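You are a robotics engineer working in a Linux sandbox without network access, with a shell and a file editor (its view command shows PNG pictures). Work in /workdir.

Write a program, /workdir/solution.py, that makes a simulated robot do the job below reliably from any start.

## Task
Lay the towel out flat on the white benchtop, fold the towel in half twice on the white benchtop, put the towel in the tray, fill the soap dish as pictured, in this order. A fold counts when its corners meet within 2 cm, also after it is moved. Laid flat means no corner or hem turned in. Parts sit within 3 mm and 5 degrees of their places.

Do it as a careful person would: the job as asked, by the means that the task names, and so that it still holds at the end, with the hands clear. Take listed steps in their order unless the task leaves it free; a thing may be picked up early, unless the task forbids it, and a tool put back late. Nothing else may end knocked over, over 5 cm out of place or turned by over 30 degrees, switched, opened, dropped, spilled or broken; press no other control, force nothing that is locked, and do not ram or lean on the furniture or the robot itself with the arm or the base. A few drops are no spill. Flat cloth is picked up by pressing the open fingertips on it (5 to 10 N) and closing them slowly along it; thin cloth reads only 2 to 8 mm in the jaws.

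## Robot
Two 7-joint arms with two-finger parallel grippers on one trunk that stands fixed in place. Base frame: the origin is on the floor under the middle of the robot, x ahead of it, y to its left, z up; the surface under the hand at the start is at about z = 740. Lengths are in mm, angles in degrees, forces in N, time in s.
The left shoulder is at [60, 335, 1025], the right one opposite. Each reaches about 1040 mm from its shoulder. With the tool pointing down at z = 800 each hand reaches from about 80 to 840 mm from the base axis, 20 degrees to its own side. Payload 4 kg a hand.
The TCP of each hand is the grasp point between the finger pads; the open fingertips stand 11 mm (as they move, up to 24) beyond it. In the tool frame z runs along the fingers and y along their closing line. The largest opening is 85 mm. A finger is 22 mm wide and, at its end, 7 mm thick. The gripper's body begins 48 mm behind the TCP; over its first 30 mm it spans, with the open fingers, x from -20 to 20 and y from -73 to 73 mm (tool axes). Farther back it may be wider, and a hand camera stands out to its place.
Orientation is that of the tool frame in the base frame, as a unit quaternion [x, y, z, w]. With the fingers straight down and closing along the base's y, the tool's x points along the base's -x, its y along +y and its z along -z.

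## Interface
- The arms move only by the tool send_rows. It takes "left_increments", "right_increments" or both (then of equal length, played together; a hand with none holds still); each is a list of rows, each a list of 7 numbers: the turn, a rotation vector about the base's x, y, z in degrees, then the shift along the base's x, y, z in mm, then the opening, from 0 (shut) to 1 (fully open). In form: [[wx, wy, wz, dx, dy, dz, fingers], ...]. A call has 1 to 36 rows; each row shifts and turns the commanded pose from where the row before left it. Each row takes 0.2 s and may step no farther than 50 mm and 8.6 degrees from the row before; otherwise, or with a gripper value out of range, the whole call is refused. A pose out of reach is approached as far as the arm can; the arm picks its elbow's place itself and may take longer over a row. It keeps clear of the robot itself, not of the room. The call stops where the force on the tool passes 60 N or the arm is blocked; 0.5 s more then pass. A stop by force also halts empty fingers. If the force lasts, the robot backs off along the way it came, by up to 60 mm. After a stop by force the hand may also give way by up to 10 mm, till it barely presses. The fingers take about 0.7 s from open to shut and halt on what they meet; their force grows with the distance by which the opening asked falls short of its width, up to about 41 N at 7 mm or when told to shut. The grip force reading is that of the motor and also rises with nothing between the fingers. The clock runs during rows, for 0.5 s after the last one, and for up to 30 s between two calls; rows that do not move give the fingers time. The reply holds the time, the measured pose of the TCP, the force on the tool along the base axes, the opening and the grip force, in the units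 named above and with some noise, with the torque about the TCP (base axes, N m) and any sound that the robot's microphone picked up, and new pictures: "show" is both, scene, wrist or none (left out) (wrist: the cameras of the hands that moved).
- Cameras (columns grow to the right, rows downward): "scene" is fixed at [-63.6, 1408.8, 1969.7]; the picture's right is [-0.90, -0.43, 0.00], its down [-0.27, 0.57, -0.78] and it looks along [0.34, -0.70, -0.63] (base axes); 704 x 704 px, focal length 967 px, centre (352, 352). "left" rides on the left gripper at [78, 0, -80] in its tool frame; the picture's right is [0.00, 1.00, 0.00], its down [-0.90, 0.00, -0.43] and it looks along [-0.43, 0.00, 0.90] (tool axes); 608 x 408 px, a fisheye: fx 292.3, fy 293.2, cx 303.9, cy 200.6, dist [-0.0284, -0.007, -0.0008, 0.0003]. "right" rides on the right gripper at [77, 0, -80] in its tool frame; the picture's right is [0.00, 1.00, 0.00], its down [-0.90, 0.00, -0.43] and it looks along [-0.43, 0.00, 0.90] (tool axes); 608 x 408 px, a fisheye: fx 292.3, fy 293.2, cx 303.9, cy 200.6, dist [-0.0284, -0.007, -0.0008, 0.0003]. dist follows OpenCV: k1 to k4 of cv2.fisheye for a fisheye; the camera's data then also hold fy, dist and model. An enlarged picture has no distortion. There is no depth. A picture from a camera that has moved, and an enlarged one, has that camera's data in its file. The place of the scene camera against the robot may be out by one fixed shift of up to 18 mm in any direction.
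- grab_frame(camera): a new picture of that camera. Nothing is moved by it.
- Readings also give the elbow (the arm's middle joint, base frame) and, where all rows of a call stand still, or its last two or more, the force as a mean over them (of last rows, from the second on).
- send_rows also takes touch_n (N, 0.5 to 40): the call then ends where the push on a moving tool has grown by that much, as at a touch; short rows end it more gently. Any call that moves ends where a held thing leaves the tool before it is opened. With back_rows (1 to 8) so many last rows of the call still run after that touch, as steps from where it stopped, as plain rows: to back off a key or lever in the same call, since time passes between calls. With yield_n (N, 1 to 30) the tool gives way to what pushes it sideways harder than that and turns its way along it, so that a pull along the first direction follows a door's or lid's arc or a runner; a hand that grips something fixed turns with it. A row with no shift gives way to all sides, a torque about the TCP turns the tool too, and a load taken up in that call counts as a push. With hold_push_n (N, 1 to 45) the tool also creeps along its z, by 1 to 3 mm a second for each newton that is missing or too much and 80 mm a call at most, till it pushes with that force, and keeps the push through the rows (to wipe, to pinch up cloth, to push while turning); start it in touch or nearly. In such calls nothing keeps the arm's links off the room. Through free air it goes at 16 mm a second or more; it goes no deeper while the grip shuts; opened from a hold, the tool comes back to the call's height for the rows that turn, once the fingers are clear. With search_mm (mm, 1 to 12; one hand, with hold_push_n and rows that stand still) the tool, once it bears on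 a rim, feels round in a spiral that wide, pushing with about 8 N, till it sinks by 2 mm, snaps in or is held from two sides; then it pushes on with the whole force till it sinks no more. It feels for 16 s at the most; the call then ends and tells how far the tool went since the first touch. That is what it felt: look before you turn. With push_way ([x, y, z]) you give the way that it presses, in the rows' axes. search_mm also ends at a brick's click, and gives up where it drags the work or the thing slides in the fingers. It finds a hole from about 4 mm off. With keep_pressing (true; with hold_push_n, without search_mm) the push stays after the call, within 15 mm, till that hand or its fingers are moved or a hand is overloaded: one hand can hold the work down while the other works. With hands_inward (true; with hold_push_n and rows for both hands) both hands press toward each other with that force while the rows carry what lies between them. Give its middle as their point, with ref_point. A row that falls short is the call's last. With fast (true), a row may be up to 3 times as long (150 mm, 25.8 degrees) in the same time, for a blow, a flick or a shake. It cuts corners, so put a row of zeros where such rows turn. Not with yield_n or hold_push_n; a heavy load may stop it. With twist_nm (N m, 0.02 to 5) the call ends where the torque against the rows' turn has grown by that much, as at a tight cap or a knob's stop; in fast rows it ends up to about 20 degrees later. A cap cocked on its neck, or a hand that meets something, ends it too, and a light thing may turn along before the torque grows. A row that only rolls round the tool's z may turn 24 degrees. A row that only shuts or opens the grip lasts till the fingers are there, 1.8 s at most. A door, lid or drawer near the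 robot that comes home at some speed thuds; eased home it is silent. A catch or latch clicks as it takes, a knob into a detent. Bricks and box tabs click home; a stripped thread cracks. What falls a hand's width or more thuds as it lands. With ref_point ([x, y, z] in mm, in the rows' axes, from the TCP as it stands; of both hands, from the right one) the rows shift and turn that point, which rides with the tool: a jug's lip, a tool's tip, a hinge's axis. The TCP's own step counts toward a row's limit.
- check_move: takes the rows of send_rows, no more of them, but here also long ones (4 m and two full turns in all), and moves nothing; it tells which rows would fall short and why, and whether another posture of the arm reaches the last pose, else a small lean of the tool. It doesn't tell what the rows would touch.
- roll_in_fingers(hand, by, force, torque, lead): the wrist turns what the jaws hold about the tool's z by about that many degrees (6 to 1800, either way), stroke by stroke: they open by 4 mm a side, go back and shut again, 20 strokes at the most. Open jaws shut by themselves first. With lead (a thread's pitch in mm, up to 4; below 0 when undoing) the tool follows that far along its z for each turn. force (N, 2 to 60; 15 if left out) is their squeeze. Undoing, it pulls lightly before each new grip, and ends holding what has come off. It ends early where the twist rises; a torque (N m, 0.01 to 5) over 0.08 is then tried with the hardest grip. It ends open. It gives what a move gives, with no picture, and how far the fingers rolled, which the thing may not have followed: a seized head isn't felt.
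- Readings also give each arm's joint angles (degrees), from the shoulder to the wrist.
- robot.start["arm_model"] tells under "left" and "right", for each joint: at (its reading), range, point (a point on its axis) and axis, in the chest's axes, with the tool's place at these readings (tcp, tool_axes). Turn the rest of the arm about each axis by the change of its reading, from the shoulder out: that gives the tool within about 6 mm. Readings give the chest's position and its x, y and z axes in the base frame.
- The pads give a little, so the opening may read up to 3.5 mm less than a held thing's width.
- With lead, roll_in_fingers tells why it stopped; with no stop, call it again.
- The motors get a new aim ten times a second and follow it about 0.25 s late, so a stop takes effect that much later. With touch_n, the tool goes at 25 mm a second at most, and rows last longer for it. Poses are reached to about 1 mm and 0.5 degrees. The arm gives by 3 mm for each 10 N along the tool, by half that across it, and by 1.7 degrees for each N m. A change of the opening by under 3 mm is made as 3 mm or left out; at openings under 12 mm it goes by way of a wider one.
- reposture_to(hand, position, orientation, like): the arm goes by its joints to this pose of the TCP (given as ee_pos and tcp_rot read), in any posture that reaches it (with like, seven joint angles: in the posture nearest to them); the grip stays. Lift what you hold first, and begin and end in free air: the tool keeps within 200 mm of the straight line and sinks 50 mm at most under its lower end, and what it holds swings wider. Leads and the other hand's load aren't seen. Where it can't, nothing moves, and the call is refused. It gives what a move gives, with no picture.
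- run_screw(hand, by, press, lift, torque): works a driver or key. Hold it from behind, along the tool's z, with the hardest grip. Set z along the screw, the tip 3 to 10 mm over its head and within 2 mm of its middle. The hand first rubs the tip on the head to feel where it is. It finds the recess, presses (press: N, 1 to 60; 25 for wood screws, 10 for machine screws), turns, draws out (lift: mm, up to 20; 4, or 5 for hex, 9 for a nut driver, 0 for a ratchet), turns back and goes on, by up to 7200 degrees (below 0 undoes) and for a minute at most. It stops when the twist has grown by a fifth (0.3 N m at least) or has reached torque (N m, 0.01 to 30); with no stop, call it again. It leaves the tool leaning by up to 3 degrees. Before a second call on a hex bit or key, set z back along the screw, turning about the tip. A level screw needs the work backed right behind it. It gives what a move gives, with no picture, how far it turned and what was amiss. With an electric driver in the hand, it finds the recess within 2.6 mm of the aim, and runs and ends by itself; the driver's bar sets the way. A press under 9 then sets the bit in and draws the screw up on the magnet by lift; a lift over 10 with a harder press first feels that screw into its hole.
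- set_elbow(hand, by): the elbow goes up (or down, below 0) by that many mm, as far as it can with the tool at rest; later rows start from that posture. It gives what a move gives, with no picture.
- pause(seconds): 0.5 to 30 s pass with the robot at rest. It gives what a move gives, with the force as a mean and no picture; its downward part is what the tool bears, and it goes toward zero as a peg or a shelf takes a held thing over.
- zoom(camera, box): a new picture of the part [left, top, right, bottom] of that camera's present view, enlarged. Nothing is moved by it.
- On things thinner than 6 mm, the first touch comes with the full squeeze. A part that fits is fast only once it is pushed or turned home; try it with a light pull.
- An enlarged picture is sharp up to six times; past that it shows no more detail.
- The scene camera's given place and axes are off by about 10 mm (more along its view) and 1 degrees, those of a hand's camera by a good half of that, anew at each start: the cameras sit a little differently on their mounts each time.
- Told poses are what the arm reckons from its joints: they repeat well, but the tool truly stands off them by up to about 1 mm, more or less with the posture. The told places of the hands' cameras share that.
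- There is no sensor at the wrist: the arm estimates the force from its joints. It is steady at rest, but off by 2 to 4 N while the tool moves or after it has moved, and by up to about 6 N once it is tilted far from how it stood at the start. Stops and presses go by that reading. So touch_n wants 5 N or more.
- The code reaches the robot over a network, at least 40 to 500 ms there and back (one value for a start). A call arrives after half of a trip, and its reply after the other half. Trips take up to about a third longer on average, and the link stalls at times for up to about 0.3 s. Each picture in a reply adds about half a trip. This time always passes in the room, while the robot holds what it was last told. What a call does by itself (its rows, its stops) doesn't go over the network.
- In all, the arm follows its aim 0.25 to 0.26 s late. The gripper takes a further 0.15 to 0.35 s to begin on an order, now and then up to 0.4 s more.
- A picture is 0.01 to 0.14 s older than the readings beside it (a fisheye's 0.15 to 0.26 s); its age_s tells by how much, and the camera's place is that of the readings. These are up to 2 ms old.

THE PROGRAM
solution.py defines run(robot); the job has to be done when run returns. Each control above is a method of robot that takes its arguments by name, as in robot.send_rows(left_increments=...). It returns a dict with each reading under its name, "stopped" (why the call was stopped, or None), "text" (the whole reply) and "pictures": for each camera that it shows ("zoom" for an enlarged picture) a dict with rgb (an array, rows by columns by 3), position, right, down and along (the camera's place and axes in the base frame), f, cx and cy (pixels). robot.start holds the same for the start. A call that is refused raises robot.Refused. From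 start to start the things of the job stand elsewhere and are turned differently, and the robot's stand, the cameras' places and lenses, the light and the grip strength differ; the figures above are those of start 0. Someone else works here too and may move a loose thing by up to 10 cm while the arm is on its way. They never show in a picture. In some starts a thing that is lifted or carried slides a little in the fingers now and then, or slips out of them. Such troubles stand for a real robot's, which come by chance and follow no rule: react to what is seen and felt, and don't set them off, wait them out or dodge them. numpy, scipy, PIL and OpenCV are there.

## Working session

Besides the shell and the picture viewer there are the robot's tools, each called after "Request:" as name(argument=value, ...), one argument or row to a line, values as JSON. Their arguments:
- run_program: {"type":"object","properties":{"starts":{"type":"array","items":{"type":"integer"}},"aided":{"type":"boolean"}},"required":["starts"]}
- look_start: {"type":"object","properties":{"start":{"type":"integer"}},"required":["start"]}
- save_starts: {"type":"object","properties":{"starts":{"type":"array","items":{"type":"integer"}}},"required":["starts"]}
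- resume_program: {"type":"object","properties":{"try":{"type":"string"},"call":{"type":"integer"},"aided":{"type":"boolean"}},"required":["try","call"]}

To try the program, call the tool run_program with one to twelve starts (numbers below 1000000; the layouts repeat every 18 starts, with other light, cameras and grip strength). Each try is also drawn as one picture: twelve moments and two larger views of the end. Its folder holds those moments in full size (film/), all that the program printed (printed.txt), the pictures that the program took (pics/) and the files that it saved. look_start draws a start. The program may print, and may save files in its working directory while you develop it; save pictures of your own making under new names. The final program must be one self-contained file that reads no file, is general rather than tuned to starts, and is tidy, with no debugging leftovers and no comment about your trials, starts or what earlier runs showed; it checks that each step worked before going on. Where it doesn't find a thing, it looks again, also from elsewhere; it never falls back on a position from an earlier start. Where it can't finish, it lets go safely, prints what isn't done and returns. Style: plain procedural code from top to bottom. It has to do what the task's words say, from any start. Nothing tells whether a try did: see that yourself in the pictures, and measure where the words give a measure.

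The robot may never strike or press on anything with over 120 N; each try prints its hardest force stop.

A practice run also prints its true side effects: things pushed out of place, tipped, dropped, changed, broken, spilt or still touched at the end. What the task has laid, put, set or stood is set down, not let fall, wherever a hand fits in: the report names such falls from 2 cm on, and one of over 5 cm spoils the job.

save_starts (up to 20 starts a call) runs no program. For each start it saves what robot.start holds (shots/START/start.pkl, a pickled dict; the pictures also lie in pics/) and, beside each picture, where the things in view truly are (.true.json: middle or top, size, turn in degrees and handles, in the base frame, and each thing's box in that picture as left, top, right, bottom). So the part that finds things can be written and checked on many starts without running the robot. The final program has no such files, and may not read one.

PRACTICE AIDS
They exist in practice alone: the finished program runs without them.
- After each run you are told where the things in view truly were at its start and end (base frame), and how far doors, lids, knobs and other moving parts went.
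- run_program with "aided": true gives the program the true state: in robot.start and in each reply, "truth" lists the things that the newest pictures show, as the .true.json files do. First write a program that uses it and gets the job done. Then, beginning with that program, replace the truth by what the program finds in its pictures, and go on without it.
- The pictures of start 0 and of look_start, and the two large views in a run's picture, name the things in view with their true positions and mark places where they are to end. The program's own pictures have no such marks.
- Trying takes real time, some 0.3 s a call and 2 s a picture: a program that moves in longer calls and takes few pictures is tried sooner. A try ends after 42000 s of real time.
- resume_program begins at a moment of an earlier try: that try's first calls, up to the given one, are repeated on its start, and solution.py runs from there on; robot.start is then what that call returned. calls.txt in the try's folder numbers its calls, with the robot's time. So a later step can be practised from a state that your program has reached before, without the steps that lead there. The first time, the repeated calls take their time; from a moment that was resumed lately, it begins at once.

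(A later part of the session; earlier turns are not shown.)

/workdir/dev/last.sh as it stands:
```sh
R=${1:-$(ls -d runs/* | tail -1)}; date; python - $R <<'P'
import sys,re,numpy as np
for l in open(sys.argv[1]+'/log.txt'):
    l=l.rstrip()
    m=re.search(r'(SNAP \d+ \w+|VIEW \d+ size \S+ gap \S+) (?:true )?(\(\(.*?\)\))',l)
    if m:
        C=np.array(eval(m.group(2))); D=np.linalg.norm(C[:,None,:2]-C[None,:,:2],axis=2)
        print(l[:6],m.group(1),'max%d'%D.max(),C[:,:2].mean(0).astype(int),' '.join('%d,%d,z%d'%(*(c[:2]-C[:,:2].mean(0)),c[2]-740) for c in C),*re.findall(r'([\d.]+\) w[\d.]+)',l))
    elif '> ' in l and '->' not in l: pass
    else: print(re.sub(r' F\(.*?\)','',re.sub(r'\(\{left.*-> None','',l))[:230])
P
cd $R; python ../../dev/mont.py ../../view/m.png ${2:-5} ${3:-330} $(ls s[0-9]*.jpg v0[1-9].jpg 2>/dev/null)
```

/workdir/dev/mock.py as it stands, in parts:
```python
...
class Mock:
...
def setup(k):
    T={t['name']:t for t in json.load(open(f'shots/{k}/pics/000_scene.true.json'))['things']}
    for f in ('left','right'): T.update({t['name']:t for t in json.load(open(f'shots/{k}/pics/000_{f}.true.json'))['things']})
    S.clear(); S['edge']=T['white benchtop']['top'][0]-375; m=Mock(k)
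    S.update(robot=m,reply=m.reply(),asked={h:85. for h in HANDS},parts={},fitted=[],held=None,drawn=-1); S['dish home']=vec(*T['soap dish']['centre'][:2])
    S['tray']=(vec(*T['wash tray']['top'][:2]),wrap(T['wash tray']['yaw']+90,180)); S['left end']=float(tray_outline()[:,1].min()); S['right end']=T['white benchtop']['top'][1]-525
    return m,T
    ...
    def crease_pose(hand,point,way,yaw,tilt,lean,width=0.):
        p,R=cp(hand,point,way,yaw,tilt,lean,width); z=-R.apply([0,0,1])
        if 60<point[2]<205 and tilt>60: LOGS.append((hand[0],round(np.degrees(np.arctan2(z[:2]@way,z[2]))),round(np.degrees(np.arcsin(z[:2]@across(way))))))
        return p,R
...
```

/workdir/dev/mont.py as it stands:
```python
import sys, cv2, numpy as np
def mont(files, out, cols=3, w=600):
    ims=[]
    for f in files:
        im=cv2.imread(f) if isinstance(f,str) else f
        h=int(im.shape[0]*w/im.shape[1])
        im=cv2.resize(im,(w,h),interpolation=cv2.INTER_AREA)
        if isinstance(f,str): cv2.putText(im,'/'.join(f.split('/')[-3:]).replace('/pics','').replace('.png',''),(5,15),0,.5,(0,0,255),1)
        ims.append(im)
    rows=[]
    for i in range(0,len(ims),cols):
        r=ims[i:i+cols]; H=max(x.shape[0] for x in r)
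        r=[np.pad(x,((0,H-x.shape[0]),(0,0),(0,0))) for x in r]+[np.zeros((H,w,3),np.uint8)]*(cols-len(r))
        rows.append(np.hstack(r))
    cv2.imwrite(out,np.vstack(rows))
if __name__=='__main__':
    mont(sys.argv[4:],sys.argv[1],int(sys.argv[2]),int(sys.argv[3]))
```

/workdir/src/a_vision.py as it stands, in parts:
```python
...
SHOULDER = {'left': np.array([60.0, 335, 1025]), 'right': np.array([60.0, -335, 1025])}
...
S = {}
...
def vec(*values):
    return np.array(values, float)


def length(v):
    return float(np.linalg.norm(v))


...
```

Request:
resume_program(
  try="024_start11",
  call=161,
  aided=true,
)

```text
start 11: the program ran to its end; ended at 457 s after 40 calls; force stops 0; side effects: none; picture: runs/026_start11/film.png
truly, at the start (base frame, mm): towel middle [555.0, 72.0, 761.0], its own corners [[643.0, 117.0, 743.0], [581.0, -25.0, 743.0], [592.0, -16.0, 764.0], [519.0, 190.0, 743.0]], 28% lying open; white benchtop top [700.0, 60.0, 740.0], turned -90.0 degrees; wash tray top [580.0, 362.0, 746.0], turned -74.0 degrees; soap dish middle [647.0, -149.0, 765.0], turned -49.0 degrees; drain grid middle [446.0, -382.0, 746.0], turned 83.0 degrees; loofah pad middle [646.0, -265.0, 745.0], turned -111.0 degrees; round soap middle [506.0, -307.0, 748.0], turned 96.0 degrees; dish lid middle [531.0, -204.0, 754.0], turned -37.0 degrees; tray middle [580.0, 362.0, 754.0], turned -74.0 degrees
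truly, at the end (base frame, mm): towel middle [596.0, 369.0, 758.0], its own corners [[669.0, 460.0, 750.0], [652.0, 450.0, 771.0], [661.0, 462.0, 764.0], [668.0, 462.0, 757.0]], 26% lying open; white benchtop top [700.0, 60.0, 740.0], turned -90.0 degrees; wash tray top [580.0, 362.0, 746.0], turned -74.0 degrees; soap dish middle [635.0, -422.0, 765.0], turned -50.0 degrees; drain grid middle [446.0, -382.0, 746.0], turned 83.0 degrees; loofah pad middle [585.0, -353.0, 745.0], turned -135.0 degrees; round soap middle [532.0, -422.0, 748.0], turned 96.0 degrees; dish lid middle [372.0, -422.0, 754.0], turned -37.0 degrees; tray middle [580.0, 362.0, 754.0], turned -74.0 degrees
truly, parts that move: gift box left front ear turns from 90 (shut) to 0 (open) degrees: -0 at the start, -0 to -0 on the way, -0 at the end; gift box left side turns from 90 (shut) to 0 (open) degrees: -0 at the start, -0 to -0 on the way, -0 at the end; gift box inner wall turns from 90 (shut) to 0 (open) degrees: 0 at the start, 0 to 0 on the way, 0 at the end; gift box wall top turns from 90 (shut) to 0 (open) degrees: -0 at the start, -0 to -0 on the way, -0 at the end
```

```bash
cd /workdir; sh dev/last.sh "" 4 400
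```

```text
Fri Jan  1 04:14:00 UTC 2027
 375.7 VIEW 0 size (158,207) gap 15.1 max20 [ 564 -232] 2,-4,z3 -9,11,z26 3,-2,z19 4,-5,z9
 382.9 SNAP 0 touch max19 [ 564 -232] 1,-3,z2 -8,10,z12 2,-1,z10 3,-4,z6 341) w85.2 14.1) w60.8
 385.6 SNAP 0 dragged max19 [ 568 -279] 1,-3,z2 -8,10,z11 3,-1,z9 4,-4,z6 341) w85.2 12.7) w60.8
 389.6 SNAP 0 turned max20 [ 631 -153] 4,0,z2 -11,-7,z13 1,3,z9 5,3,z6 341) w85.2 12.3) w60.8
 394.2 SNAP 0 dragged2 max20 [533 -33] 4,0,z2 -11,-7,z13 1,4,z9 5,3,z6 341) w85.2 12.4) w60.8
 397.5 SNAP 0 free max19 [534 -30] 5,0,z3 -12,-7,z21 2,3,z17 5,2,z9 341) w85.2 99.2) w60.4
 403.0 VIEW 1 size (159,205) gap 16.6 max19 [534 -30] 5,0,z3 -12,-7,z21 2,3,z17 5,2,z9
 416.1 #18 touch L(491,-83.0,14.0) w85.2 R(330,-580,340) w84.8
 420.2 SNAP 0 pinched max15 [510 -58] 3,0,z2 -8,-7,z11 0,3,z11 3,2,z7 12.4) w15.6 340) w84.8
 428.5 SNAP 1 lifted max19 [577 314] 0,-9,z194 -3,0,z230 1,9,z217 2,0,z200 235) w15.2 340) w84.8
 432.1 SNAP 2 landing max21 [624 397] 0,-10,z70 -3,0,z107 1,10,z95 2,0,z77 112) w15.2 340) w84.8
 435.1 SNAP 3 low max21 [659 458] 0,-10,z11 -3,0,z49 1,10,z35 2,0,z18 54.4) w15.2 340) w84.8
 439.1 SNAP 4 down max16 [656 452] 5,0,z9 -7,-8,z20 -3,4,z18 4,3,z14 23.0) w15.2 340) w84.8
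 443.9 SNAP 5 open max19 [658 455] 7,0,z9 -8,-9,z19 -3,4,z17 5,3,z14 20.6) w84.8 340) w84.8
 446.7 SNAP 0 free max20 [662 458] 6,1,z10 -10,-8,z31 -1,3,z24 5,3,z17 129) w84.4 340) w84.8
 455.8 VIEW 2 size (166,214) gap 14.7 max20 [662 458] 6,1,z10 -10,-8,z31 -1,3,z24 5,3,z17
```

View /workdir/view/m.png

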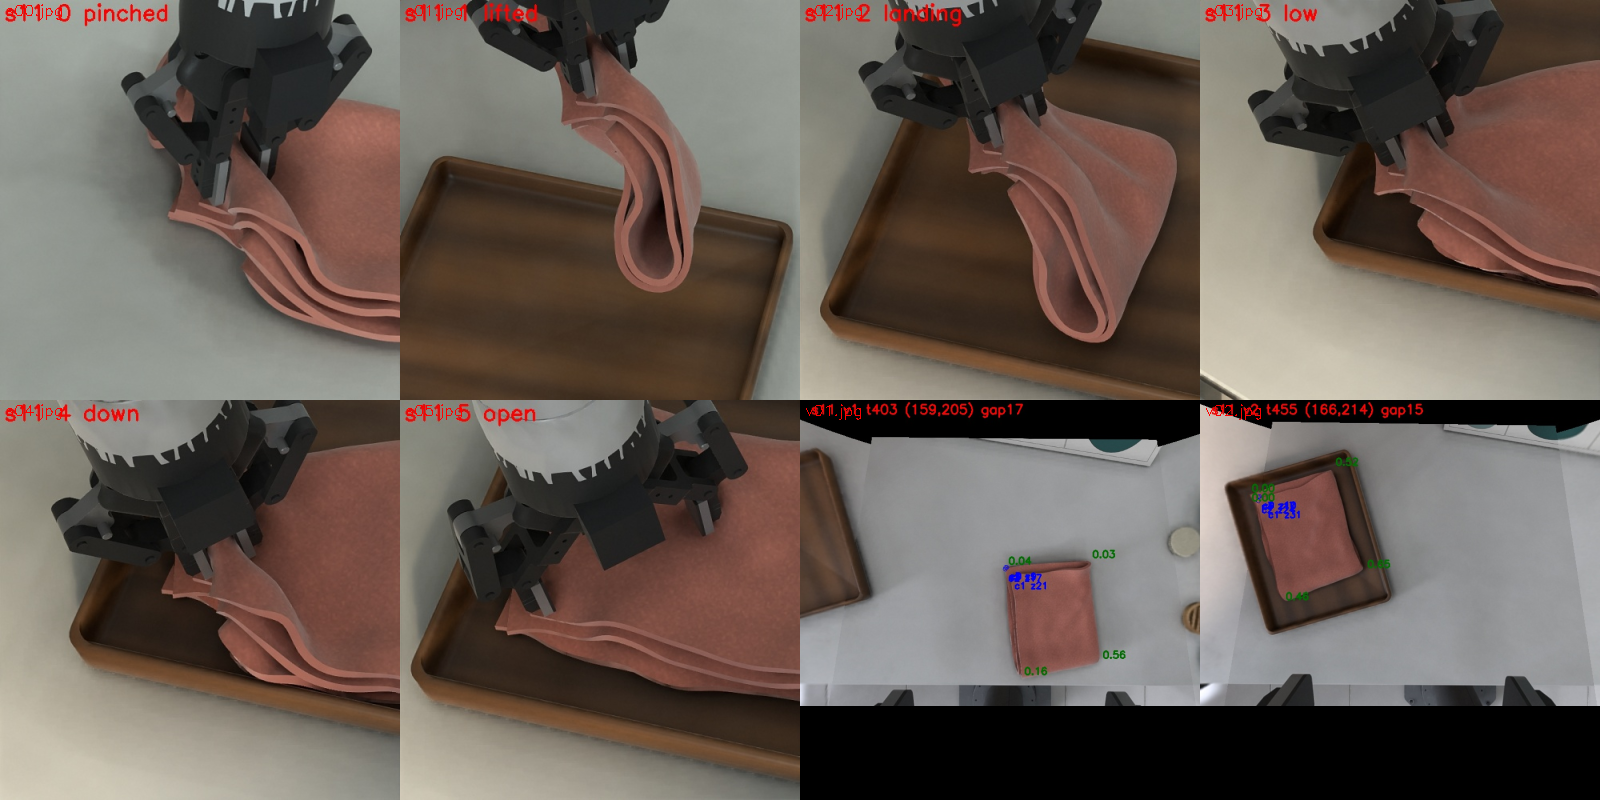

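```bash
cd /workdir; cat > dev/reach2.py <<'E'
exec(open('dev/mock.py').read().split("if __name__")[0])
def ok(hand,point,way,tilt,lean):
    p,R=crease_pose(vec(*point),way,90,tilt,lean); z=R.apply([0,0,1]); return length(p-310*z-SHOULDER[hand])
for k in range(18):
    m,T=setup(k); e,L,Rr=S['edge'],S['left end'],S['right end']
    w=vec(0,-1); o=[]
    x0=max(e+20,345)
    for yl in (L-15,L-45,L-75,L-105):
        o.append('yl%d: %d %d | %d %d'%(yl,ok('right',(x0+130,yl-25,4),w,0,9),ok('left',(x0+22,yl-25,4),w,0,-28),ok('right',(x0+130,yl-356,30),w,65,9),ok('left',(x0+22,yl-356,20),w,10,-28)))
    print(k,int(e),int(L),int(Rr),int(L-Rr),' ;  '.join(o))
E
python dev/reach2.py; grep -h "room" runs/013*/log.txt
```

```text
0 375 200 -465 665 yl185: 718 265 | 546 592 ;  yl155: 697 286 | 555 620 ;  yl125: 678 308 | 564 648 ;  yl95: 659 331 | 575 677
1 425 94 -615 709 yl79: 690 375 | 626 708 ;  yl49: 673 398 | 639 736 ;  yl19: 658 422 | 652 764 ;  yl-10: 643 446 | 666 793
2 325 118 -565 683 yl103: 625 297 | 528 657 ;  yl73: 606 324 | 541 686 ;  yl43: 587 350 | 555 715 ;  yl13: 570 378 | 571 744
3 375 97 -565 662 yl82: 651 342 | 580 689 ;  yl52: 633 366 | 593 718 ;  yl22: 617 392 | 607 747 ;  yl-7: 601 418 | 623 776
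4 275 186 -515 701 yl171: 672 241 | 503 591 ;  yl141: 651 265 | 513 620 ;  yl111: 630 291 | 524 649 ;  yl81: 611 317 | 537 678
5 225 129 -565 694 yl114: 633 288 | 523 646 ;  yl84: 613 314 | 536 675 ;  yl54: 594 340 | 550 704 ;  yl24: 576 368 | 565 734
6 375 167 -515 682 yl152: 695 288 | 556 623 ;  yl122: 675 311 | 565 652 ;  yl92: 657 334 | 577 680 ;  yl62: 639 359 | 589 709
7 375 258 -465 723 yl243: 759 231 | 535 537 ;  yl213: 737 248 | 540 565 ;  yl183: 716 266 | 547 593 ;  yl153: 696 287 | 555 622
8 375 201 -465 666 yl186: 718 265 | 546 591 ;  yl156: 698 286 | 554 619 ;  yl126: 678 308 | 564 648 ;  yl96: 659 331 | 575 676
9 375 291 -415 706 yl276: 783 217 | 531 507 ;  yl246: 761 230 | 535 535 ;  yl216: 739 246 | 540 562 ;  yl186: 718 265 | 546 591
10 325 206 -465 671 yl191: 687 225 | 498 571 ;  yl161: 665 249 | 506 600 ;  yl131: 644 273 | 517 629 ;  yl101: 624 299 | 528 658
11 325 215 -465 680 yl200: 693 219 | 496 562 ;  yl170: 671 242 | 504 591 ;  yl140: 650 266 | 513 620 ;  yl110: 630 291 | 525 650
12 325 90 -565 655 yl75: 607 321 | 540 683 ;  yl45: 589 348 | 554 713 ;  yl15: 571 375 | 569 742 ;  yl-14: 555 403 | 586 771
13 325 89 -565 654 yl74: 606 323 | 540 685 ;  yl44: 588 349 | 554 714 ;  yl14: 570 377 | 570 743 ;  yl-15: 554 404 | 587 773
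14 275 152 -615 767 yl137: 649 268 | 514 623 ;  yl107: 628 293 | 526 652 ;  yl77: 609 320 | 539 681 ;  yl47: 590 346 | 553 711
15 325 298 -415 713 yl283: 757 168 | 482 483 ;  yl253: 733 184 | 485 511 ;  yl223: 711 203 | 490 540 ;  yl193: 688 224 | 497 569
16 225 205 -465 670 yl190: 686 226 | 498 572 ;  yl160: 665 249 | 507 601 ;  yl130: 644 274 | 517 630 ;  yl100: 624 299 | 529 659
17 325 95 -565 660 yl80: 611 317 | 537 678 ;  yl50: 592 343 | 551 707 ;  yl20: 574 371 | 566 737 ;  yl-9: 557 398 | 583 766
 118.2 #47 room {soap:(602,-407) grid:(540,-422) loofah:(523,-358) dish:(682,-422) lid:(429,-405)}
 102.5 #47 room {soap:(491,-568) grid:(585,-558) loofah:(474,-477) dish:(699,-539) lid:(626,-467)}
 129.4 #65 room {soap:(491,-417) grid:(555,-355) loofah:(377,-404) dish:(626,-419) lid:(443,-355)}
 142.4 #56 room {soap:(531,-420) grid:(447,-378) loofah:(570,-351) dish:(633,-422) lid:(371,-421)}
 113.7 #47 room {soap:(413,-274) grid:(628,-371) loofah:(474,-346) dish:(380,-371) lid:(574,-287)}
 121.3 #56 room {soap:(372,-520) grid:(418,-442) loofah:(465,-521) dish:(557,-475) lid:(633,-521)}
 120.4 #56 room {soap:(682,-520) grid:(475,-466) loofah:(623,-460) dish:(532,-522) lid:(427,-522)}
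 140.8 #56 room {soap:(338,-397) grid:(575,-412) loofah:(399,-374) dish:(462,-429) lid:(376,-469)}
 115.9 #56 room {soap:(342,-429) grid:(289,-517) loofah:(378,-518) dish:(477,-503) lid:(587,-427)}
 101.8 #47 room {soap:(587,-419) grid:(682,-418) loofah:(539,-340) dish:(434,-329) lid:(808,-343)}
 154.7 #74 room {soap:(611,-359) grid:(470,-410) loofah:(420,-360) dish:(563,-423) lid:(667,-424)}
 178.9 #83 room {soap:(535,-370) grid:(486,-283) loofah:(683,-284) dish:(430,-370) lid:(629,-371)}
```

```bash
cd /workdir; for s in 0 7 8; do echo "=== $s"; grep -n "insert_part\|move_part\|measure\|offset_in\|pick_part\|look_in\|!!" runs/013_start$s/log.txt | awk -F: '{ $1=""; print }' | sed -e 's/ F([^)]*)//g' -e 's/L(330[^R]*//' | tail -32 | cut -c1-210; done
```

```text
=== 0
  637.9 #212 measure (pic,grid,(683,-366)) -> (683,-366) 
  648.0 #215 pick_part (grid,(705,-228)) -> (105,(-0.10,0.69,-24.8)) L(329,580,341) w85.2 R(683,-367,5.4) w58.4
  651.7 #217 measure (pic,dish,(705,-228)) -> (703,-228) 
  651.7 #218 measure (pic,grid,(684,-153),79.6,12) -> (683,-153) 
  651.7 #218 offset_in_hand (grid,(-0.10,0.69,-24.8)) -> (-0.79,0.44,-24.8) L(329,580,341) w85.2 R(684,-154,85.0) w58.4
  659.4 #221 !! insert_part Mishap('the grid did not go into the dish') L(329,580,341) w85.2 R(704,-228,53.4) w58.4 (-32.7,7.5,11.9,90.1,-1.40,82.7,44.7) (8.5,59.4,-0.80,52.3,0.60,68.6,-84.2)
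  671.6 #227 > insert_part (grid)
  677.0 #229 measure (pic,grid,(682,-365)) -> (682,-366) 
  686.0 #232 pick_part (grid,(706,-228)) -> (105,(-0.17,0.09,-25.3)) L(329,580,341) w85.2 R(682,-366,5.9) w58.4
  686.0 #233 STOP stopped in row 11 (right hand)  the held thing left the tool; the commanded pose is now the measured one
  689.0 #233 !! insert_part Mishap('the grid is not in the fingers') L(329,580,341) w85.2 R(685,-212,84.0) w52.4 (-32.7,7.5,11.9,90.1,-1.40,82.7,44.7) (10.3,54.6,-0.40,56.6,0.20,68.8,-85.6)
  695.5 #237 > insert_part (grid)
  701.0 #239 measure (pic,grid,(635,-309)) -> (635,-310) 
  711.3 #242 pick_part (grid,(706,-228)) -> (105,(0.32,0.63,-25.8)) L(329,580,341) w85.2 R(634,-311,6.3) w58.0
  714.6 #244 measure (pic,dish,(706,-228)) -> (705,-228) 
  714.6 #245 measure (pic,grid,(685,-153),79.3,12) -> (685,-153) 
  714.6 #245 offset_in_hand (grid,(0.32,0.63,-25.8)) -> (-0.56,0.10,-25.8) L(329,580,341) w85.2 R(685,-153,85.6) w58.0
  722.5 #248 !! insert_part Mishap('the grid did not go into the dish') L(329,580,341) w85.2 R(705,-227,53.3) w58.0 (-32.7,7.5,11.9,90.1,-1.40,82.7,44.7) (9.1,59.6,0.70,51.9,-0.90,68.9,-83.4)
  734.6 #254 > insert_part (grid)
  740.3 #256 measure (pic,grid,(682,-363)) -> (683,-367) 
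  749.2 #259 pick_part (grid,(707,-228)) -> (105,(-0.09,-0.48,-24.9)) L(329,580,341) w85.2 R(683,-366,5.4) w58.0
  752.9 #261 measure (pic,dish,(707,-228)) -> (706,-228) 
  752.9 #262 measure (pic,grid,(686,-152),80.0,12) -> (691,-157) 
  752.9 #262 offset_in_hand (grid,(-0.09,-0.48,-24.9)) -> (4.1,-5.2,-24.9) L(329,580,341) w85.2 R(686,-152,85.4) w58.0
  760.5 #265 !! insert_part Mishap('the grid did not go into the dish') L(329,580,341) w85.2 R(702,-223,55.5) w58.4 (-32.7,7.5,11.9,90.1,-1.40,82.7,44.7) (9.5,58.7,0.50,53.5,-0.70,67.7,-84.0)
  772.5 #271 > insert_part (grid)
  777.8 #273 measure (pic,grid,(681,-363)) -> (682,-367) 
  786.4 #276 pick_part (grid,(713,-228)) -> (105,(1.35,-0.21,-23.6)) L(329,580,341) w85.2 R(681,-366,4.1) w58.0
  790.1 #278 measure (pic,dish,(713,-228)) -> (711,-228) 
  790.1 #279 measure (pic,grid,(693,-152),78.9,12) -> (691,-153) 
  790.1 #279 offset_in_hand (grid,(1.35,-0.21,-23.6)) -> (-0.42,-0.97,-23.6) L(329,580,341) w85.2 R(692,-152,83.0) w58.0
  798.2 #282 !! insert_part Mishap('the grid did not go into the dish') L(329,580,341) w85.2 R(713,-227,52.9) w58.4 (-32.6,7.5,11.9,90.1,-1.40,82.7,44.7) (9.0,60.7,0.50,49.5,-0.60,69.9,-83.4)
=== 7
  475.5 #207 > insert_part (loofah)
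  478.4 #209 measure (pic,loofah,(540,-341)) -> (539,-341) 
  485.6 #212 pick_part (loofah,(434,-330)) -> (180,(-0.22,0.34,-24.9)) R(539,-341,4.0) w51.3
  488.8 #214 measure (pic,dish,(434,-330)) -> (433,-330) 
  488.8 #215 measure (pic,loofah,(355,-330),79.5,12) -> (355,-330) 
  488.8 #215 offset_in_hand (loofah,(-0.22,0.34,-24.9)) -> (-0.07,0.59,-24.9) R(355,-331,83.5) w51.3
  500.6 #223 look_in_dish (loofah,180) -> ((0.02,0.12,4.5),((433,-332),0.64)) 
  500.6 #223 > insert_part (soap)
  503.1 #225 measure (pic,soap,(589,-419)) -> (587,-422) 
  510.5 #228 pick_part (soap,(433,-330)) -> (180,(-0.06,0.42,-28.6)) R(587,-422,7.0) w47.5
  514.2 #230 measure (pic,dish,(433,-330)) -> (433,-336) 
  514.2 #231 measure (pic,soap,(354,-330),79.8,12) -> (355,-330) 
  514.2 #231 offset_in_hand (soap,(-0.06,0.42,-28.6)) -> (0.25,0.35,-28.6) R(355,-331,86.8) w47.5
  525.7 #239 look_in_dish (soap,180) -> ((0.29,0.74,4.7),((433,-334),0.68)) 
  525.7 #239 > insert_part (lid)
  529.7 #241 measure (pic,lid,(809,-343)) -> (808,-344) 
  532.2 #242 !! pick_part Mishap('the right hand did not get there  out of reach') R(807,-311,112) w36.5 (-30.9,7.5,14.1,90.2,-1.80,82.6,45.0) (1.90,76.2,20.0,2.30,-19.6,96.4,-91.0)
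  539.2 #246 > insert_part (lid)
  543.7 #248 measure (pic,lid,(808,-343)) -> (808,-344) 
  546.7 #249 !! pick_part Mishap('the right hand did not get there  out of reach') R(806,-314,112) w36.5 (-30.9,7.5,14.1,90.2,-1.80,82.6,45.0) (1.80,76.2,28.7,2.30,-28.3,96.8,-90.7)
  553.7 #253 > insert_part (lid)
  558.1 #255 measure (pic,lid,(808,-343)) -> (809,-344) 
  560.8 #256 !! pick_part Mishap('the right hand did not get there  out of reach') R(807,-311,112) w36.5 (-30.9,7.5,14.1,90.2,-1.80,82.6,45.0) (2.10,76.2,29.6,2.20,-29.2,96.7,-90.9)
  567.8 #260 > insert_part (lid)
  572.3 #262 measure (pic,lid,(808,-343)) -> (809,-344) 
  574.9 #263 !! pick_part Mishap('the right hand did not get there  out of reach') R(807,-311,112) w35.9 (-30.9,7.5,14.1,90.2,-1.80,82.6,45.0) (2.20,76.2,34.3,2.20,-33.9,96.9,-91.1)
  581.9 #267 > insert_part (lid)
  586.4 #269 measure (pic,lid,(809,-344)) -> (808,-344) 
  589.8 #270 !! pick_part Mishap('the right hand did not get there  out of reach') R(807,-315,112) w35.6 (-30.9,7.5,14.1,90.2,-1.80,82.6,45.1) (2.50,76.2,53.3,2.50,-52.5,97.3,-90.5)
  596.6 #274 > insert_part (lid)
  601.2 #276 measure (pic,lid,(809,-344)) -> (809,-344) 
  603.7 #277 !! pick_part Mishap('the right hand did not get there  out of reach') R(808,-311,112) w35.9 (-30.9,7.5,14.1,90.2,-1.80,82.6,45.0) (2.80,76.2,55.4,2.50,-54.7,97.2,-91.0)
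=== 8
   65.8 #29 measure (pic,lid,(657,-347)) -> (656,-347) 
   72.7 #32 pick_part (lid,(667,-424)) -> (150,(0.69,-0.26,-39.8)) R(656,-347,15.3) w19.6
   79.4 #36 > move_part (soap,(611,-360))
   82.0 #38 measure (pic,soap,(520,-313)) -> (518,-314) 
   88.9 #41 pick_part (soap,(611,-360)) -> (90,(-0.92,0.38,-28.4)) R(519,-314,6.8) w47.5
   95.5 #45 > move_part (loofah,(419,-360))
   98.1 #47 measure (pic,loofah,(722,-207)) -> (721,-208) 
  102.7 #50 STOP stopped in row 6 (right hand)  the held thing left the tool; the commanded pose is now the measured one
  105.8 #50 !! pick_part Mishap('the loofah is not in the fingers') R(720,-207,1.01) w51.7 (-56.2,8.5,-15.8,89.4,2.40,82.6,40.3) (14.5,65.8,11.6,48.2,-11.5,66.9,-80.4)
  112.5 #54 > move_part (loofah,(419,-360))
  117.0 #56 measure (pic,loofah,(721,-207)) -> (721,-208) 
  122.0 #59 STOP stopped in row 6 (right hand)  the held thing left the tool; the commanded pose is now the measured one
  124.7 #59 !! pick_part Mishap('the loofah is not in the fingers') R(719,-209,0.04) w50.8 (-56.2,8.5,-15.8,89.4,2.40,82.5,40.3) (14.2,65.9,11.3,48.1,-11.2,67.2,-80.1)
  131.1 #63 > move_part (loofah,(419,-360))
  135.6 #65 measure (pic,loofah,(720,-207)) -> (719,-208) 
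  143.0 #68 pick_part (loofah,(419,-360)) -> (105,(-0.51,-0.32,-24.9)) R(720,-208,4.0) w51.1
  282.7 #121 !! carry_crease Mishap('the left hand did not get there  out of reach') L(442,116,25.2) w3.6 R(445,-235,30.8) w3.6 (48.9,41.8,-3.1,139,128,41.2,-89.1) (36.7,33.6,19.8,145,1.70,-24.1,66.5)
  297.4 #128 > insert_part (grid)
  301.5 #130 measure (pic,grid,(470,-409)) -> (468,-413) 
  308.7 #133 pick_part (grid,(564,-423)) -> (180,(0.34,0.35,-24.8)) R(468,-413,5.4) w58.3
  310.8 #135 measure (pic,dish,(564,-423)) -> (563,-424) 
  310.8 #136 measure (pic,grid,(486,-422),79.8,12) -> (485,-422) 
  310.8 #136 offset_in_hand (grid,(0.34,0.35,-24.8)) -> (-0.17,0.14,-24.8) R(485,-423,85.2) w58.3
  322.0 #144 look_in_dish (grid,180) -> ((0.03,0.09,4.2),((564,-424),0.28)) 
  322.0 #144 > insert_part (loofah)
  324.3 #146 measure (pic,loofah,(420,-360)) -> (421,-361) 
  332.2 #149 pick_part (loofah,(563,-424)) -> (180,(0.12,-0.60,-24.6)) R(421,-360,3.4) w49.7
  332.2 #150 STOP stopped in row 1 (right hand)  the held thing left the tool; the commanded pose is now the measured one
  332.9 #150 !! insert_part Mishap('the loofah is not in the fingers') R(420,-361,19.2) w50.8 (-28.5,7.5,16.7,90.4,-1.80,82.3,45.4) (23.1,38.1,39.7,124,-45.6,33.6,50.4)
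 <run_path>.Mishap  the right hand did not get there  stopped in row 1 (right hand)  the held thing left the tool; the commanded pose is now the measured one
     look_in_dish(name, insert_part(name))
   File "solution.py", line 703, in insert_part
```

```bash
cd /workdir; grep -h "look_in_dish" runs/013*/log.txt | sed -e 's/^.*look_in_dish//' | sort | cut -c1-150; ls runs/013_start0 runs/013_start0/pics | head -60 | tr '\n' ' '
```

```text
 (grid,135) -> ((0.03,0.09,4.2),((459,-429),0.23)) 
 (grid,135) -> ((0.06,0.09,4.1),((434,-330),0.22)) 
 (grid,135) -> ((0.06,0.11,4.6),((379,-373),0.27)) 
 (grid,135) -> ((0.06,0.12,4.4),((628,-420),0.29)) 
 (grid,180) -> ((-0.00,0.09,4.1),((551,-415),0.25)) 
 (grid,180) -> ((-0.02,0.07,4.2),((551,-471),0.15)) 
 (grid,180) -> ((-0.04,0.05,4.0),((526,-522),0.14)) 
 (grid,180) -> ((0.03,0.09,4.2),((564,-424),0.28)) 
 (grid,180) -> ((0.06,0.11,4.5),((431,-137),0.28)) 
 (grid,180) -> ((0.06,0.12,4.3),((477,-505),0.24)) 
 (grid,240) -> ((-0.01,0.09,4.0),((647,-151),0.27)) 
 (lid,120) -> ((-0.51,-0.04,4.6),((646,-151),0.62)) 
 (lid,135) -> ((-0.49,-0.04,4.6),((629,-420),0.60)) 
 (lid,135) -> ((-0.53,-0.07,4.5),((558,-476),0.66)) 
 (lid,180) -> ((-0.33,-0.04,5.1),((380,-370),0.53)) 
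 (lid,180) -> ((-0.37,-0.04,5.0),((432,-137),0.65)) 
 (lid,180) -> ((-0.41,-0.08,4.5),((533,-521),0.58)) 
 (lid,180) -> ((-0.46,-0.04,4.6),((461,-429),0.66)) 
 (lid,180) -> ((-0.46,-0.05,4.7),((553,-416),0.61)) 
 (lid,90) -> ((-0.42,-0.03,4.7),((478,-505),0.65)) 
 (loofah,135) -> ((0.02,0.11,4.8),((627,-419),0.66)) 
 (loofah,180) -> ((-0.00,0.11,4.5),((553,-416),0.63)) 
 (loofah,180) -> ((-0.01,0.08,4.5),((559,-477),0.60)) 
 (loofah,180) -> ((-0.02,0.07,4.3),((533,-522),0.65)) 
 (loofah,180) -> ((0.02,0.11,4.6),((460,-431),0.67)) 
 (loofah,180) -> ((0.02,0.12,4.5),((433,-332),0.64)) 
 (loofah,180) -> ((0.02,0.12,5.0),((381,-372),0.65)) 
 (loofah,180) -> ((0.03,0.11,4.8),((477,-503),0.71)) 
 (loofah,180) -> ((0.03,0.12,5.0),((432,-137),0.68)) 
 (loofah,240) -> ((0.01,0.11,4.4),((644,-152),0.64)) 
 (soap,135) -> ((0.26,0.68,4.6),((530,-523),0.60)) 
 (soap,135) -> ((0.28,0.73,4.9),((627,-421),0.70)) 
 (soap,180) -> ((0.26,0.68,4.7),((557,-477),0.69)) 
 (soap,180) -> ((0.26,0.69,5.2),((380,-369),0.64)) 
 (soap,180) -> ((0.26,0.70,5.1),((430,-135),0.68)) 
 (soap,180) -> ((0.27,0.70,5.0),((477,-503),0.63)) 
 (soap,180) -> ((0.28,0.70,4.8),((459,-430),0.59)) 
 (soap,180) -> ((0.28,0.76,4.8),((552,-415),0.66)) 
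 (soap,180) -> ((0.29,0.74,4.7),((433,-334),0.68)) 
 (soap,240) -> ((0.29,0.73,4.8),((648,-152),0.59)) 
(name, insert_part(name))
runs/013_start0: calls.txt film film.png log.txt pics printed.txt solution.py v00.jpg v00.pkl v01.jpg v01.pkl v02.jpg v02.pkl v03.jpg v03.pkl v04.jpg v04.pkl v05.jpg v05.pkl v06.jpg v06.pkl v07.jpg v07.pkl v08.jpg v08.pkl v09.jpg v09.pkl v10.jpg v10.pkl v11.jpg v11.pkl v12.jpg v12.pkl  runs/013_start0/pics: 000_left.json 000_left.png 000_right.json 000_right.png 000_scene.json 000_scene.png 006_right.json 006_right.png 009_right.json 009_right.png 010_zoom.json 010_zoom.png 012_right.json 012_right.png 013_zoom.json 013_zoom.png 016_right.json 016_right.png 017_zoom.json 017_zoom.png 020_right.json 020_right.png 021_zoom.json 021_zoom.png 
```

```bash
cd /workdir; sed -n '/> insert_part/,$p' runs/013_start8/log.txt | sed -e 's/ F([^)]*)//g' | tail -32 | cut -c1-200; echo; grep -n "move_part\|ready" runs/013_start0/log.txt | cut -c1-200;  grep -n "ready" runs/013_start7/log.txt | cut -c1-200; sed -n '/^ *#\?21[4-9]\|^ *#\?22[0-2]/p' runs/013_start0/calls.txt | cut -c1-260; ls runs/013_start8/pics | tail -12; ls runs/013_start0/pics | grep "^2[1-2]"
```

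```text
During handling of the above exception, another exception occurred:

Traceback (most recent call last):
  File "solution.py", line 737, in fill_dish
    look_in_dish(name, insert_part(name))
                       ~~~~~~~~~~~^^^^^^
  File "solution.py", line 1174, in g
    try: r = f(*a, **k)
             ~^^^^^^^^^
  File "solution.py", line 703, in insert_part
    carry_part(offset, dish + 78 * along(yaw), rim + 30 - BENCH)
    ~~~~~~~~~~^^^^^^^^^^^^^^^^^^^^^^^^^^^^^^^^^^^^^^^^^^^^^^^^^^
  File "solution.py", line 618, in carry_part
    check_part()
    ~~~~~~~~~~^^
  File "solution.py", line 598, in check_part
    raise Mishap(f'the {name} is not in the fingers')
<run_path>.Mishap: the loofah is not in the fingers

During handling of the above exception, another exception occurred:

Traceback (most recent call last):
  File "solution.py", line 1250, in run
    fill_dish(); print('FILLED')
    ~~~~~~~~~^^
  File "solution.py", line 741, in fill_dish
    find_parts()
    ~~~~~~~~~~^^
  File "solution.py", line 505, in find_parts
    raise GiveUp('not found: ' + ', '.join(missing))
<run_path>.GiveUp: not found: lid


3:  52.9 #18 ready 374 -464 198 {soap:(602,-406) grid:(557,-166) loofah:(593,-311) dish:(700,-226) lid:(429,-405)}
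4:  52.9 #18 > move_part (dish,(683,-422))
7:  74.4 #27 > move_part (loofah,(523,-358))
10:  93.6 #36 > move_part (grid,(539,-422))
111: 569.8 #182 > move_part (dish,(700,-226))
3:  45.5 #18 ready 374 -464 256 {soap:(586,-290) grid:(526,-171) loofah:(432,-88.0) dish:(435,-329) lid:(809,-343)}
214 580.1 s send_rows
215 583.0 s send_rows
216 586.0 s send_rows
217 587.2 s send_rows
218 590.4 s send_rows
219 591.9 s send_rows
220 595.0 s send_rows
221 595.4 s grab_frame
222 596.0 s zoom
217_right.json
217_right.png
218_zoom.json
218_zoom.png
220_right.json
220_right.png
221_zoom.json
221_zoom.png
223_right.json
223_right.png
224_zoom.json
224_zoom.png
214_right.json
214_right.png
215_zoom.json
215_zoom.png
225_right.json
225_right.png
226_zoom.json
226_zoom.png
```

```bash
cd /workdir; python dev/mont.py view/m.png 3 520 runs/013_start8/pics/217_right.png runs/013_start8/pics/218_zoom.png runs/013_start8/pics/221_zoom.png runs/013_start0/pics/225_right.png runs/013_start0/pics/226_zoom.png runs/013_start0/film/$(ls runs/013_start0/film | tail -1); sed -n '223,240p' runs/013_start0/calls.txt; sed -n 109,122p runs/013_start0/log.txt | cut -c1-200; ls runs/013_start0/pics/*.png | sort -V | tail -75 | xargs -n1 basename | tr '\n' ' '
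```

```text
223 600.3 s send_rows
224 600.7 s grab_frame
225 601.3 s zoom
226 603.2 s send_rows
227 606.3 s send_rows
228 609.2 s send_rows
229 612.7 s send_rows
230 613.1 s grab_frame
231 613.7 s zoom
232 614.4 s grab_frame
233 615.0 s zoom
234 617.4 s send_rows
235 618.6 s send_rows
236 620.9 s send_rows
237 623.5 s send_rows
238 625.4 s send_rows
239 627.7 s send_rows
240 629.4 s send_rows

 560.3 #178 > put_towel_down ()
 569.8 #182 > move_part (dish,(700,-226))
 574.9 #184 measure (pic,dish,(682,-422)) -> (682,-423) 
 583.0 #187 pick_part (dish,(700,-226)) -> (120,(0.42,0.16,-41.4)) L(329,580,341) w85.2 F(0,1,1) R(682,-423,25.1) w70.0 F(0,0,0)
 595.0 #193 > insert_part (grid)
 600.3 #195 measure (pic,grid,(540,-422)) -> (540,-423) 
 609.2 #198 pick_part (grid,(704,-228)) -> (240,(-0.34,-0.34,-25.6)) L(329,579,341) w85.2 F(1,1,1) R(540,-422,6.2) w58.4 F(0,0,0)
 612.7 #200 measure (pic,dish,(704,-228)) -> (702,-229) 
 612.7 #201 measure (pic,grid,(665,-295),79.3,12) -> (665,-296) 
 612.7 #201 offset_in_hand (grid,(-0.34,-0.34,-25.6)) -> (-0.37,-1.07,-25.6) L(329,580,341) w85.2 F(1,1,2) R(666,-295,85.5) w58.4 F(0,-1,0)
 620.9 #204 !! insert_part Mishap('the grid did not go into the dish') L(329,580,341) w85.2 F(1,0,2) R(704,-228,53.9) w58.4 F(0,0,1) (-32.7,7.5,11.9,90.2,-1.40,82.7,44.7) (-0.70,61.5,-26.1,52.9,24.4,6
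 632.5 #210 > insert_part (grid)
 637.9 #212 measure (pic,grid,(683,-366)) -> (683,-366) 
083_zoom.png 095_right.png 096_zoom.png 111_right.png 112_zoom.png 125_right.png 126_zoom.png 140_right.png 141_zoom.png 147_right.png 148_zoom.png 159_right.png 160_zoom.png 174_right.png 175_zoom.png 186_right.png 187_zoom.png 199_right.png 200_zoom.png 214_right.png 215_zoom.png 225_right.png 226_zoom.png 238_right.png 239_zoom.png 254_right.png 255_zoom.png 257_right.png 258_zoom.png 267_right.png 268_zoom.png 271_right.png 272_zoom.png 277_right.png 278_zoom.png 279_right.png 280_zoom.png 290_right.png 291_zoom.png 293_right.png 294_zoom.png 299_right.png 300_zoom.png 301_right.png 302_zoom.png 312_right.png 313_zoom.png 315_right.png 316_zoom.png 324_right.png 325_zoom.png 327_right.png 328_zoom.png 334_right.png 335_zoom.png 336_right.png 337_zoom.png 346_right.png 347_zoom.png 350_right.png 351_zoom.png 356_right.png 357_zoom.png 358_right.png 359_zoom.png 368_right.png 369_zoom.png 371_right.png 372_zoom.png 378_right.png 379_zoom.png 380_right.png 381_zoom.png 390_right.png 391_zoom.png 
```

View /workdir/view/m.png

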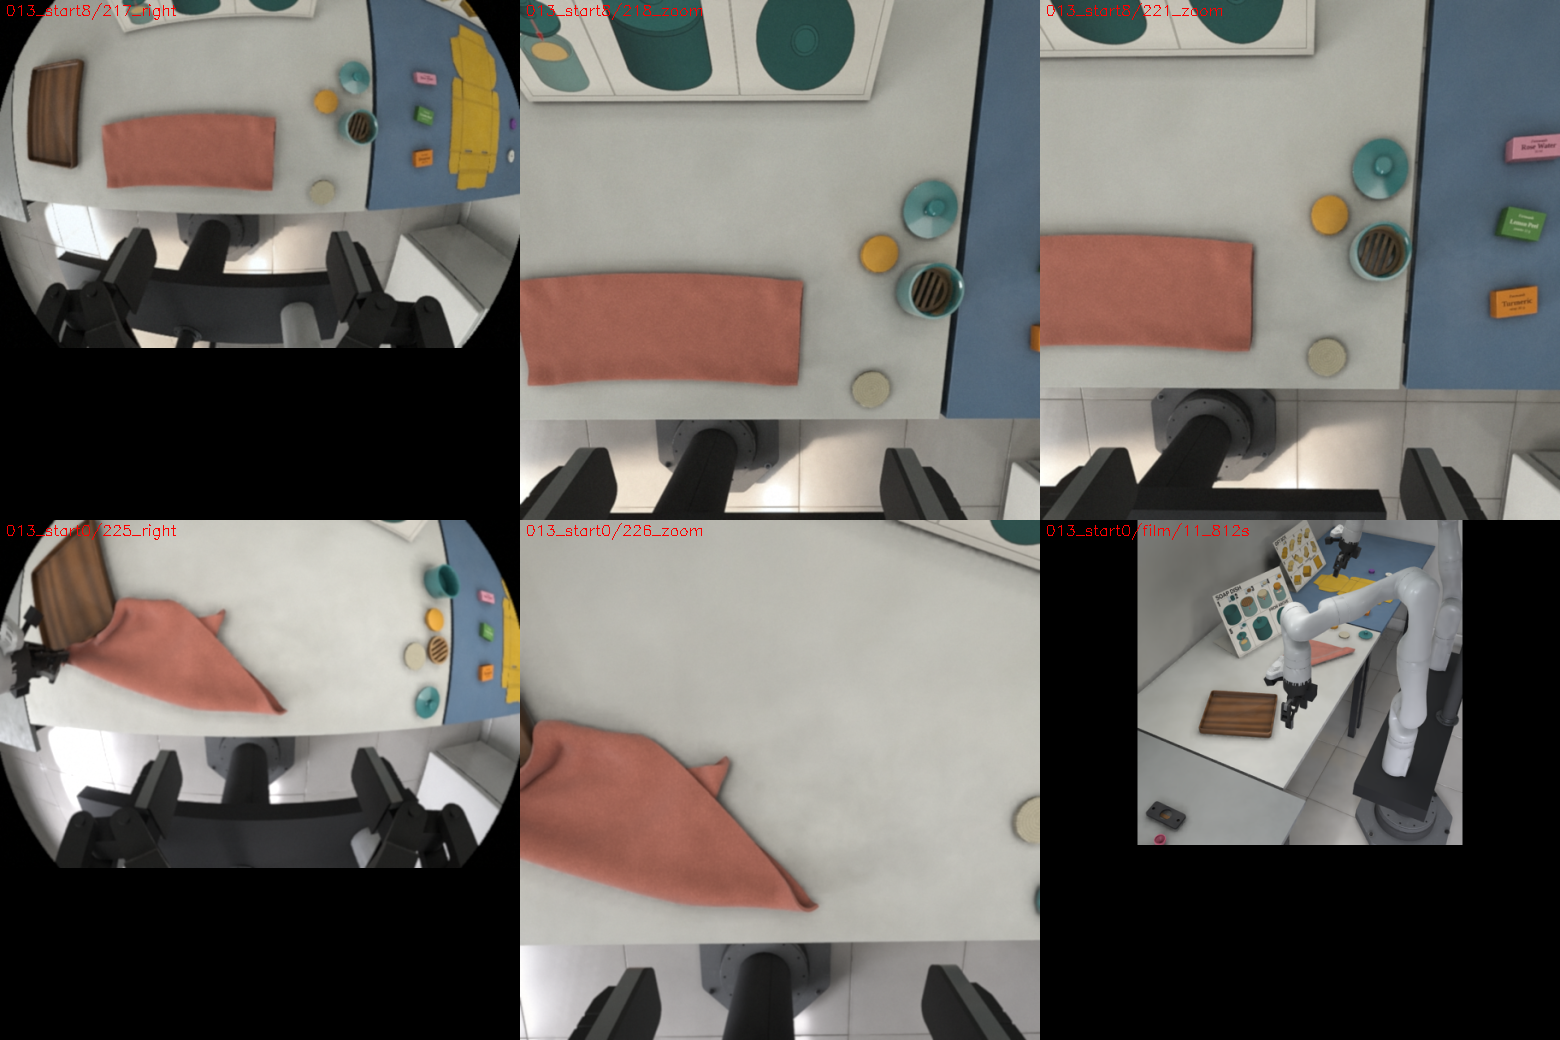

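```bash
cd /workdir; P=runs/013_start0/pics; python dev/mont.py view/m.png 3 520 $P/277_right.png $P/278_zoom.png $P/280_zoom.png $P/299_right.png $P/300_zoom.png $P/302_zoom.png; cat $P/278_zoom.json; grep -n fit_mount runs/013_start*/log.txt | cut -c1-140 | awk 'NR%2==0'; cat runs/013_start0/printed.txt | tail -5
```

```text
{"position": [703.2, -228.6, 926.0], "right": [0.8667, -0.4987, 0.0055], "down": [-0.4521, -0.781, 0.4308], "along": [-0.2105, -0.3759, -0.9025], "f": 419.9, "cx": 290.2, "cy": 424.9, "age_s": 0.167}runs/013_start0/log.txt:2:  44.6 #15 fit_mount  -> ((2.48,-3.5,5.6,-0.33,-0.10,0.41),0.09) 
runs/013_start1/log.txt:2:  39.8 #15 fit_mount  -> ((6.9,5.6,-2.37,0.12,0.13,-0.39),0.05) 
runs/013_start10/log.txt:2:  38.4 #15 fit_mount  -> ((1.21,5.1,-10.3,0.60,-1.06,0.36),0.09) 
runs/013_start11/log.txt:2:  45.4 #15 fit_mount  -> ((-2.45,2.44,4.9,0.19,0.06,0.45),0.19) 
runs/013_start15/log.txt:2:  42.9 #15 fit_mount  -> ((-6.1,2.12,11.7,-0.05,0.11,0.19),0.10) 
runs/013_start2/log.txt:2:  34.3 #15 fit_mount  -> ((1.50,-0.66,0.95,0.66,-0.14,-0.27),0.13) 
runs/013_start3/log.txt:2:  35.1 #15 fit_mount  -> ((-7.1,4.3,6.8,-0.04,0.28,-0.14),0.21) 
runs/013_start4/log.txt:2:  42.1 #15 fit_mount  -> ((3.6,-3.9,4.1,-0.34,0.29,0.10),0.18) 
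runs/013_start5/log.txt:2:  36.7 #15 fit_mount  -> ((1.77,3.8,0.99,0.18,0.26,0.19),0.09) 
runs/013_start7/log.txt:2:  38.9 #15 fit_mount  -> ((5.8,-3.4,-5.1,0.26,0.50,0.48),0.11) 
runs/013_start8/log.txt:2:  38.4 #15 fit_mount  -> ((3.2,9.8,7.4,-0.02,-0.59,-0.07),0.23) 
runs/013_start9/log.txt:2:  39.5 #15 fit_mount  -> ((-2.75,-5.1,1.57,0.49,0.56,-0.28),0.21) 
GiveUp('the towel does not lie flat')
GiveUp('the grid could not be put in')
```

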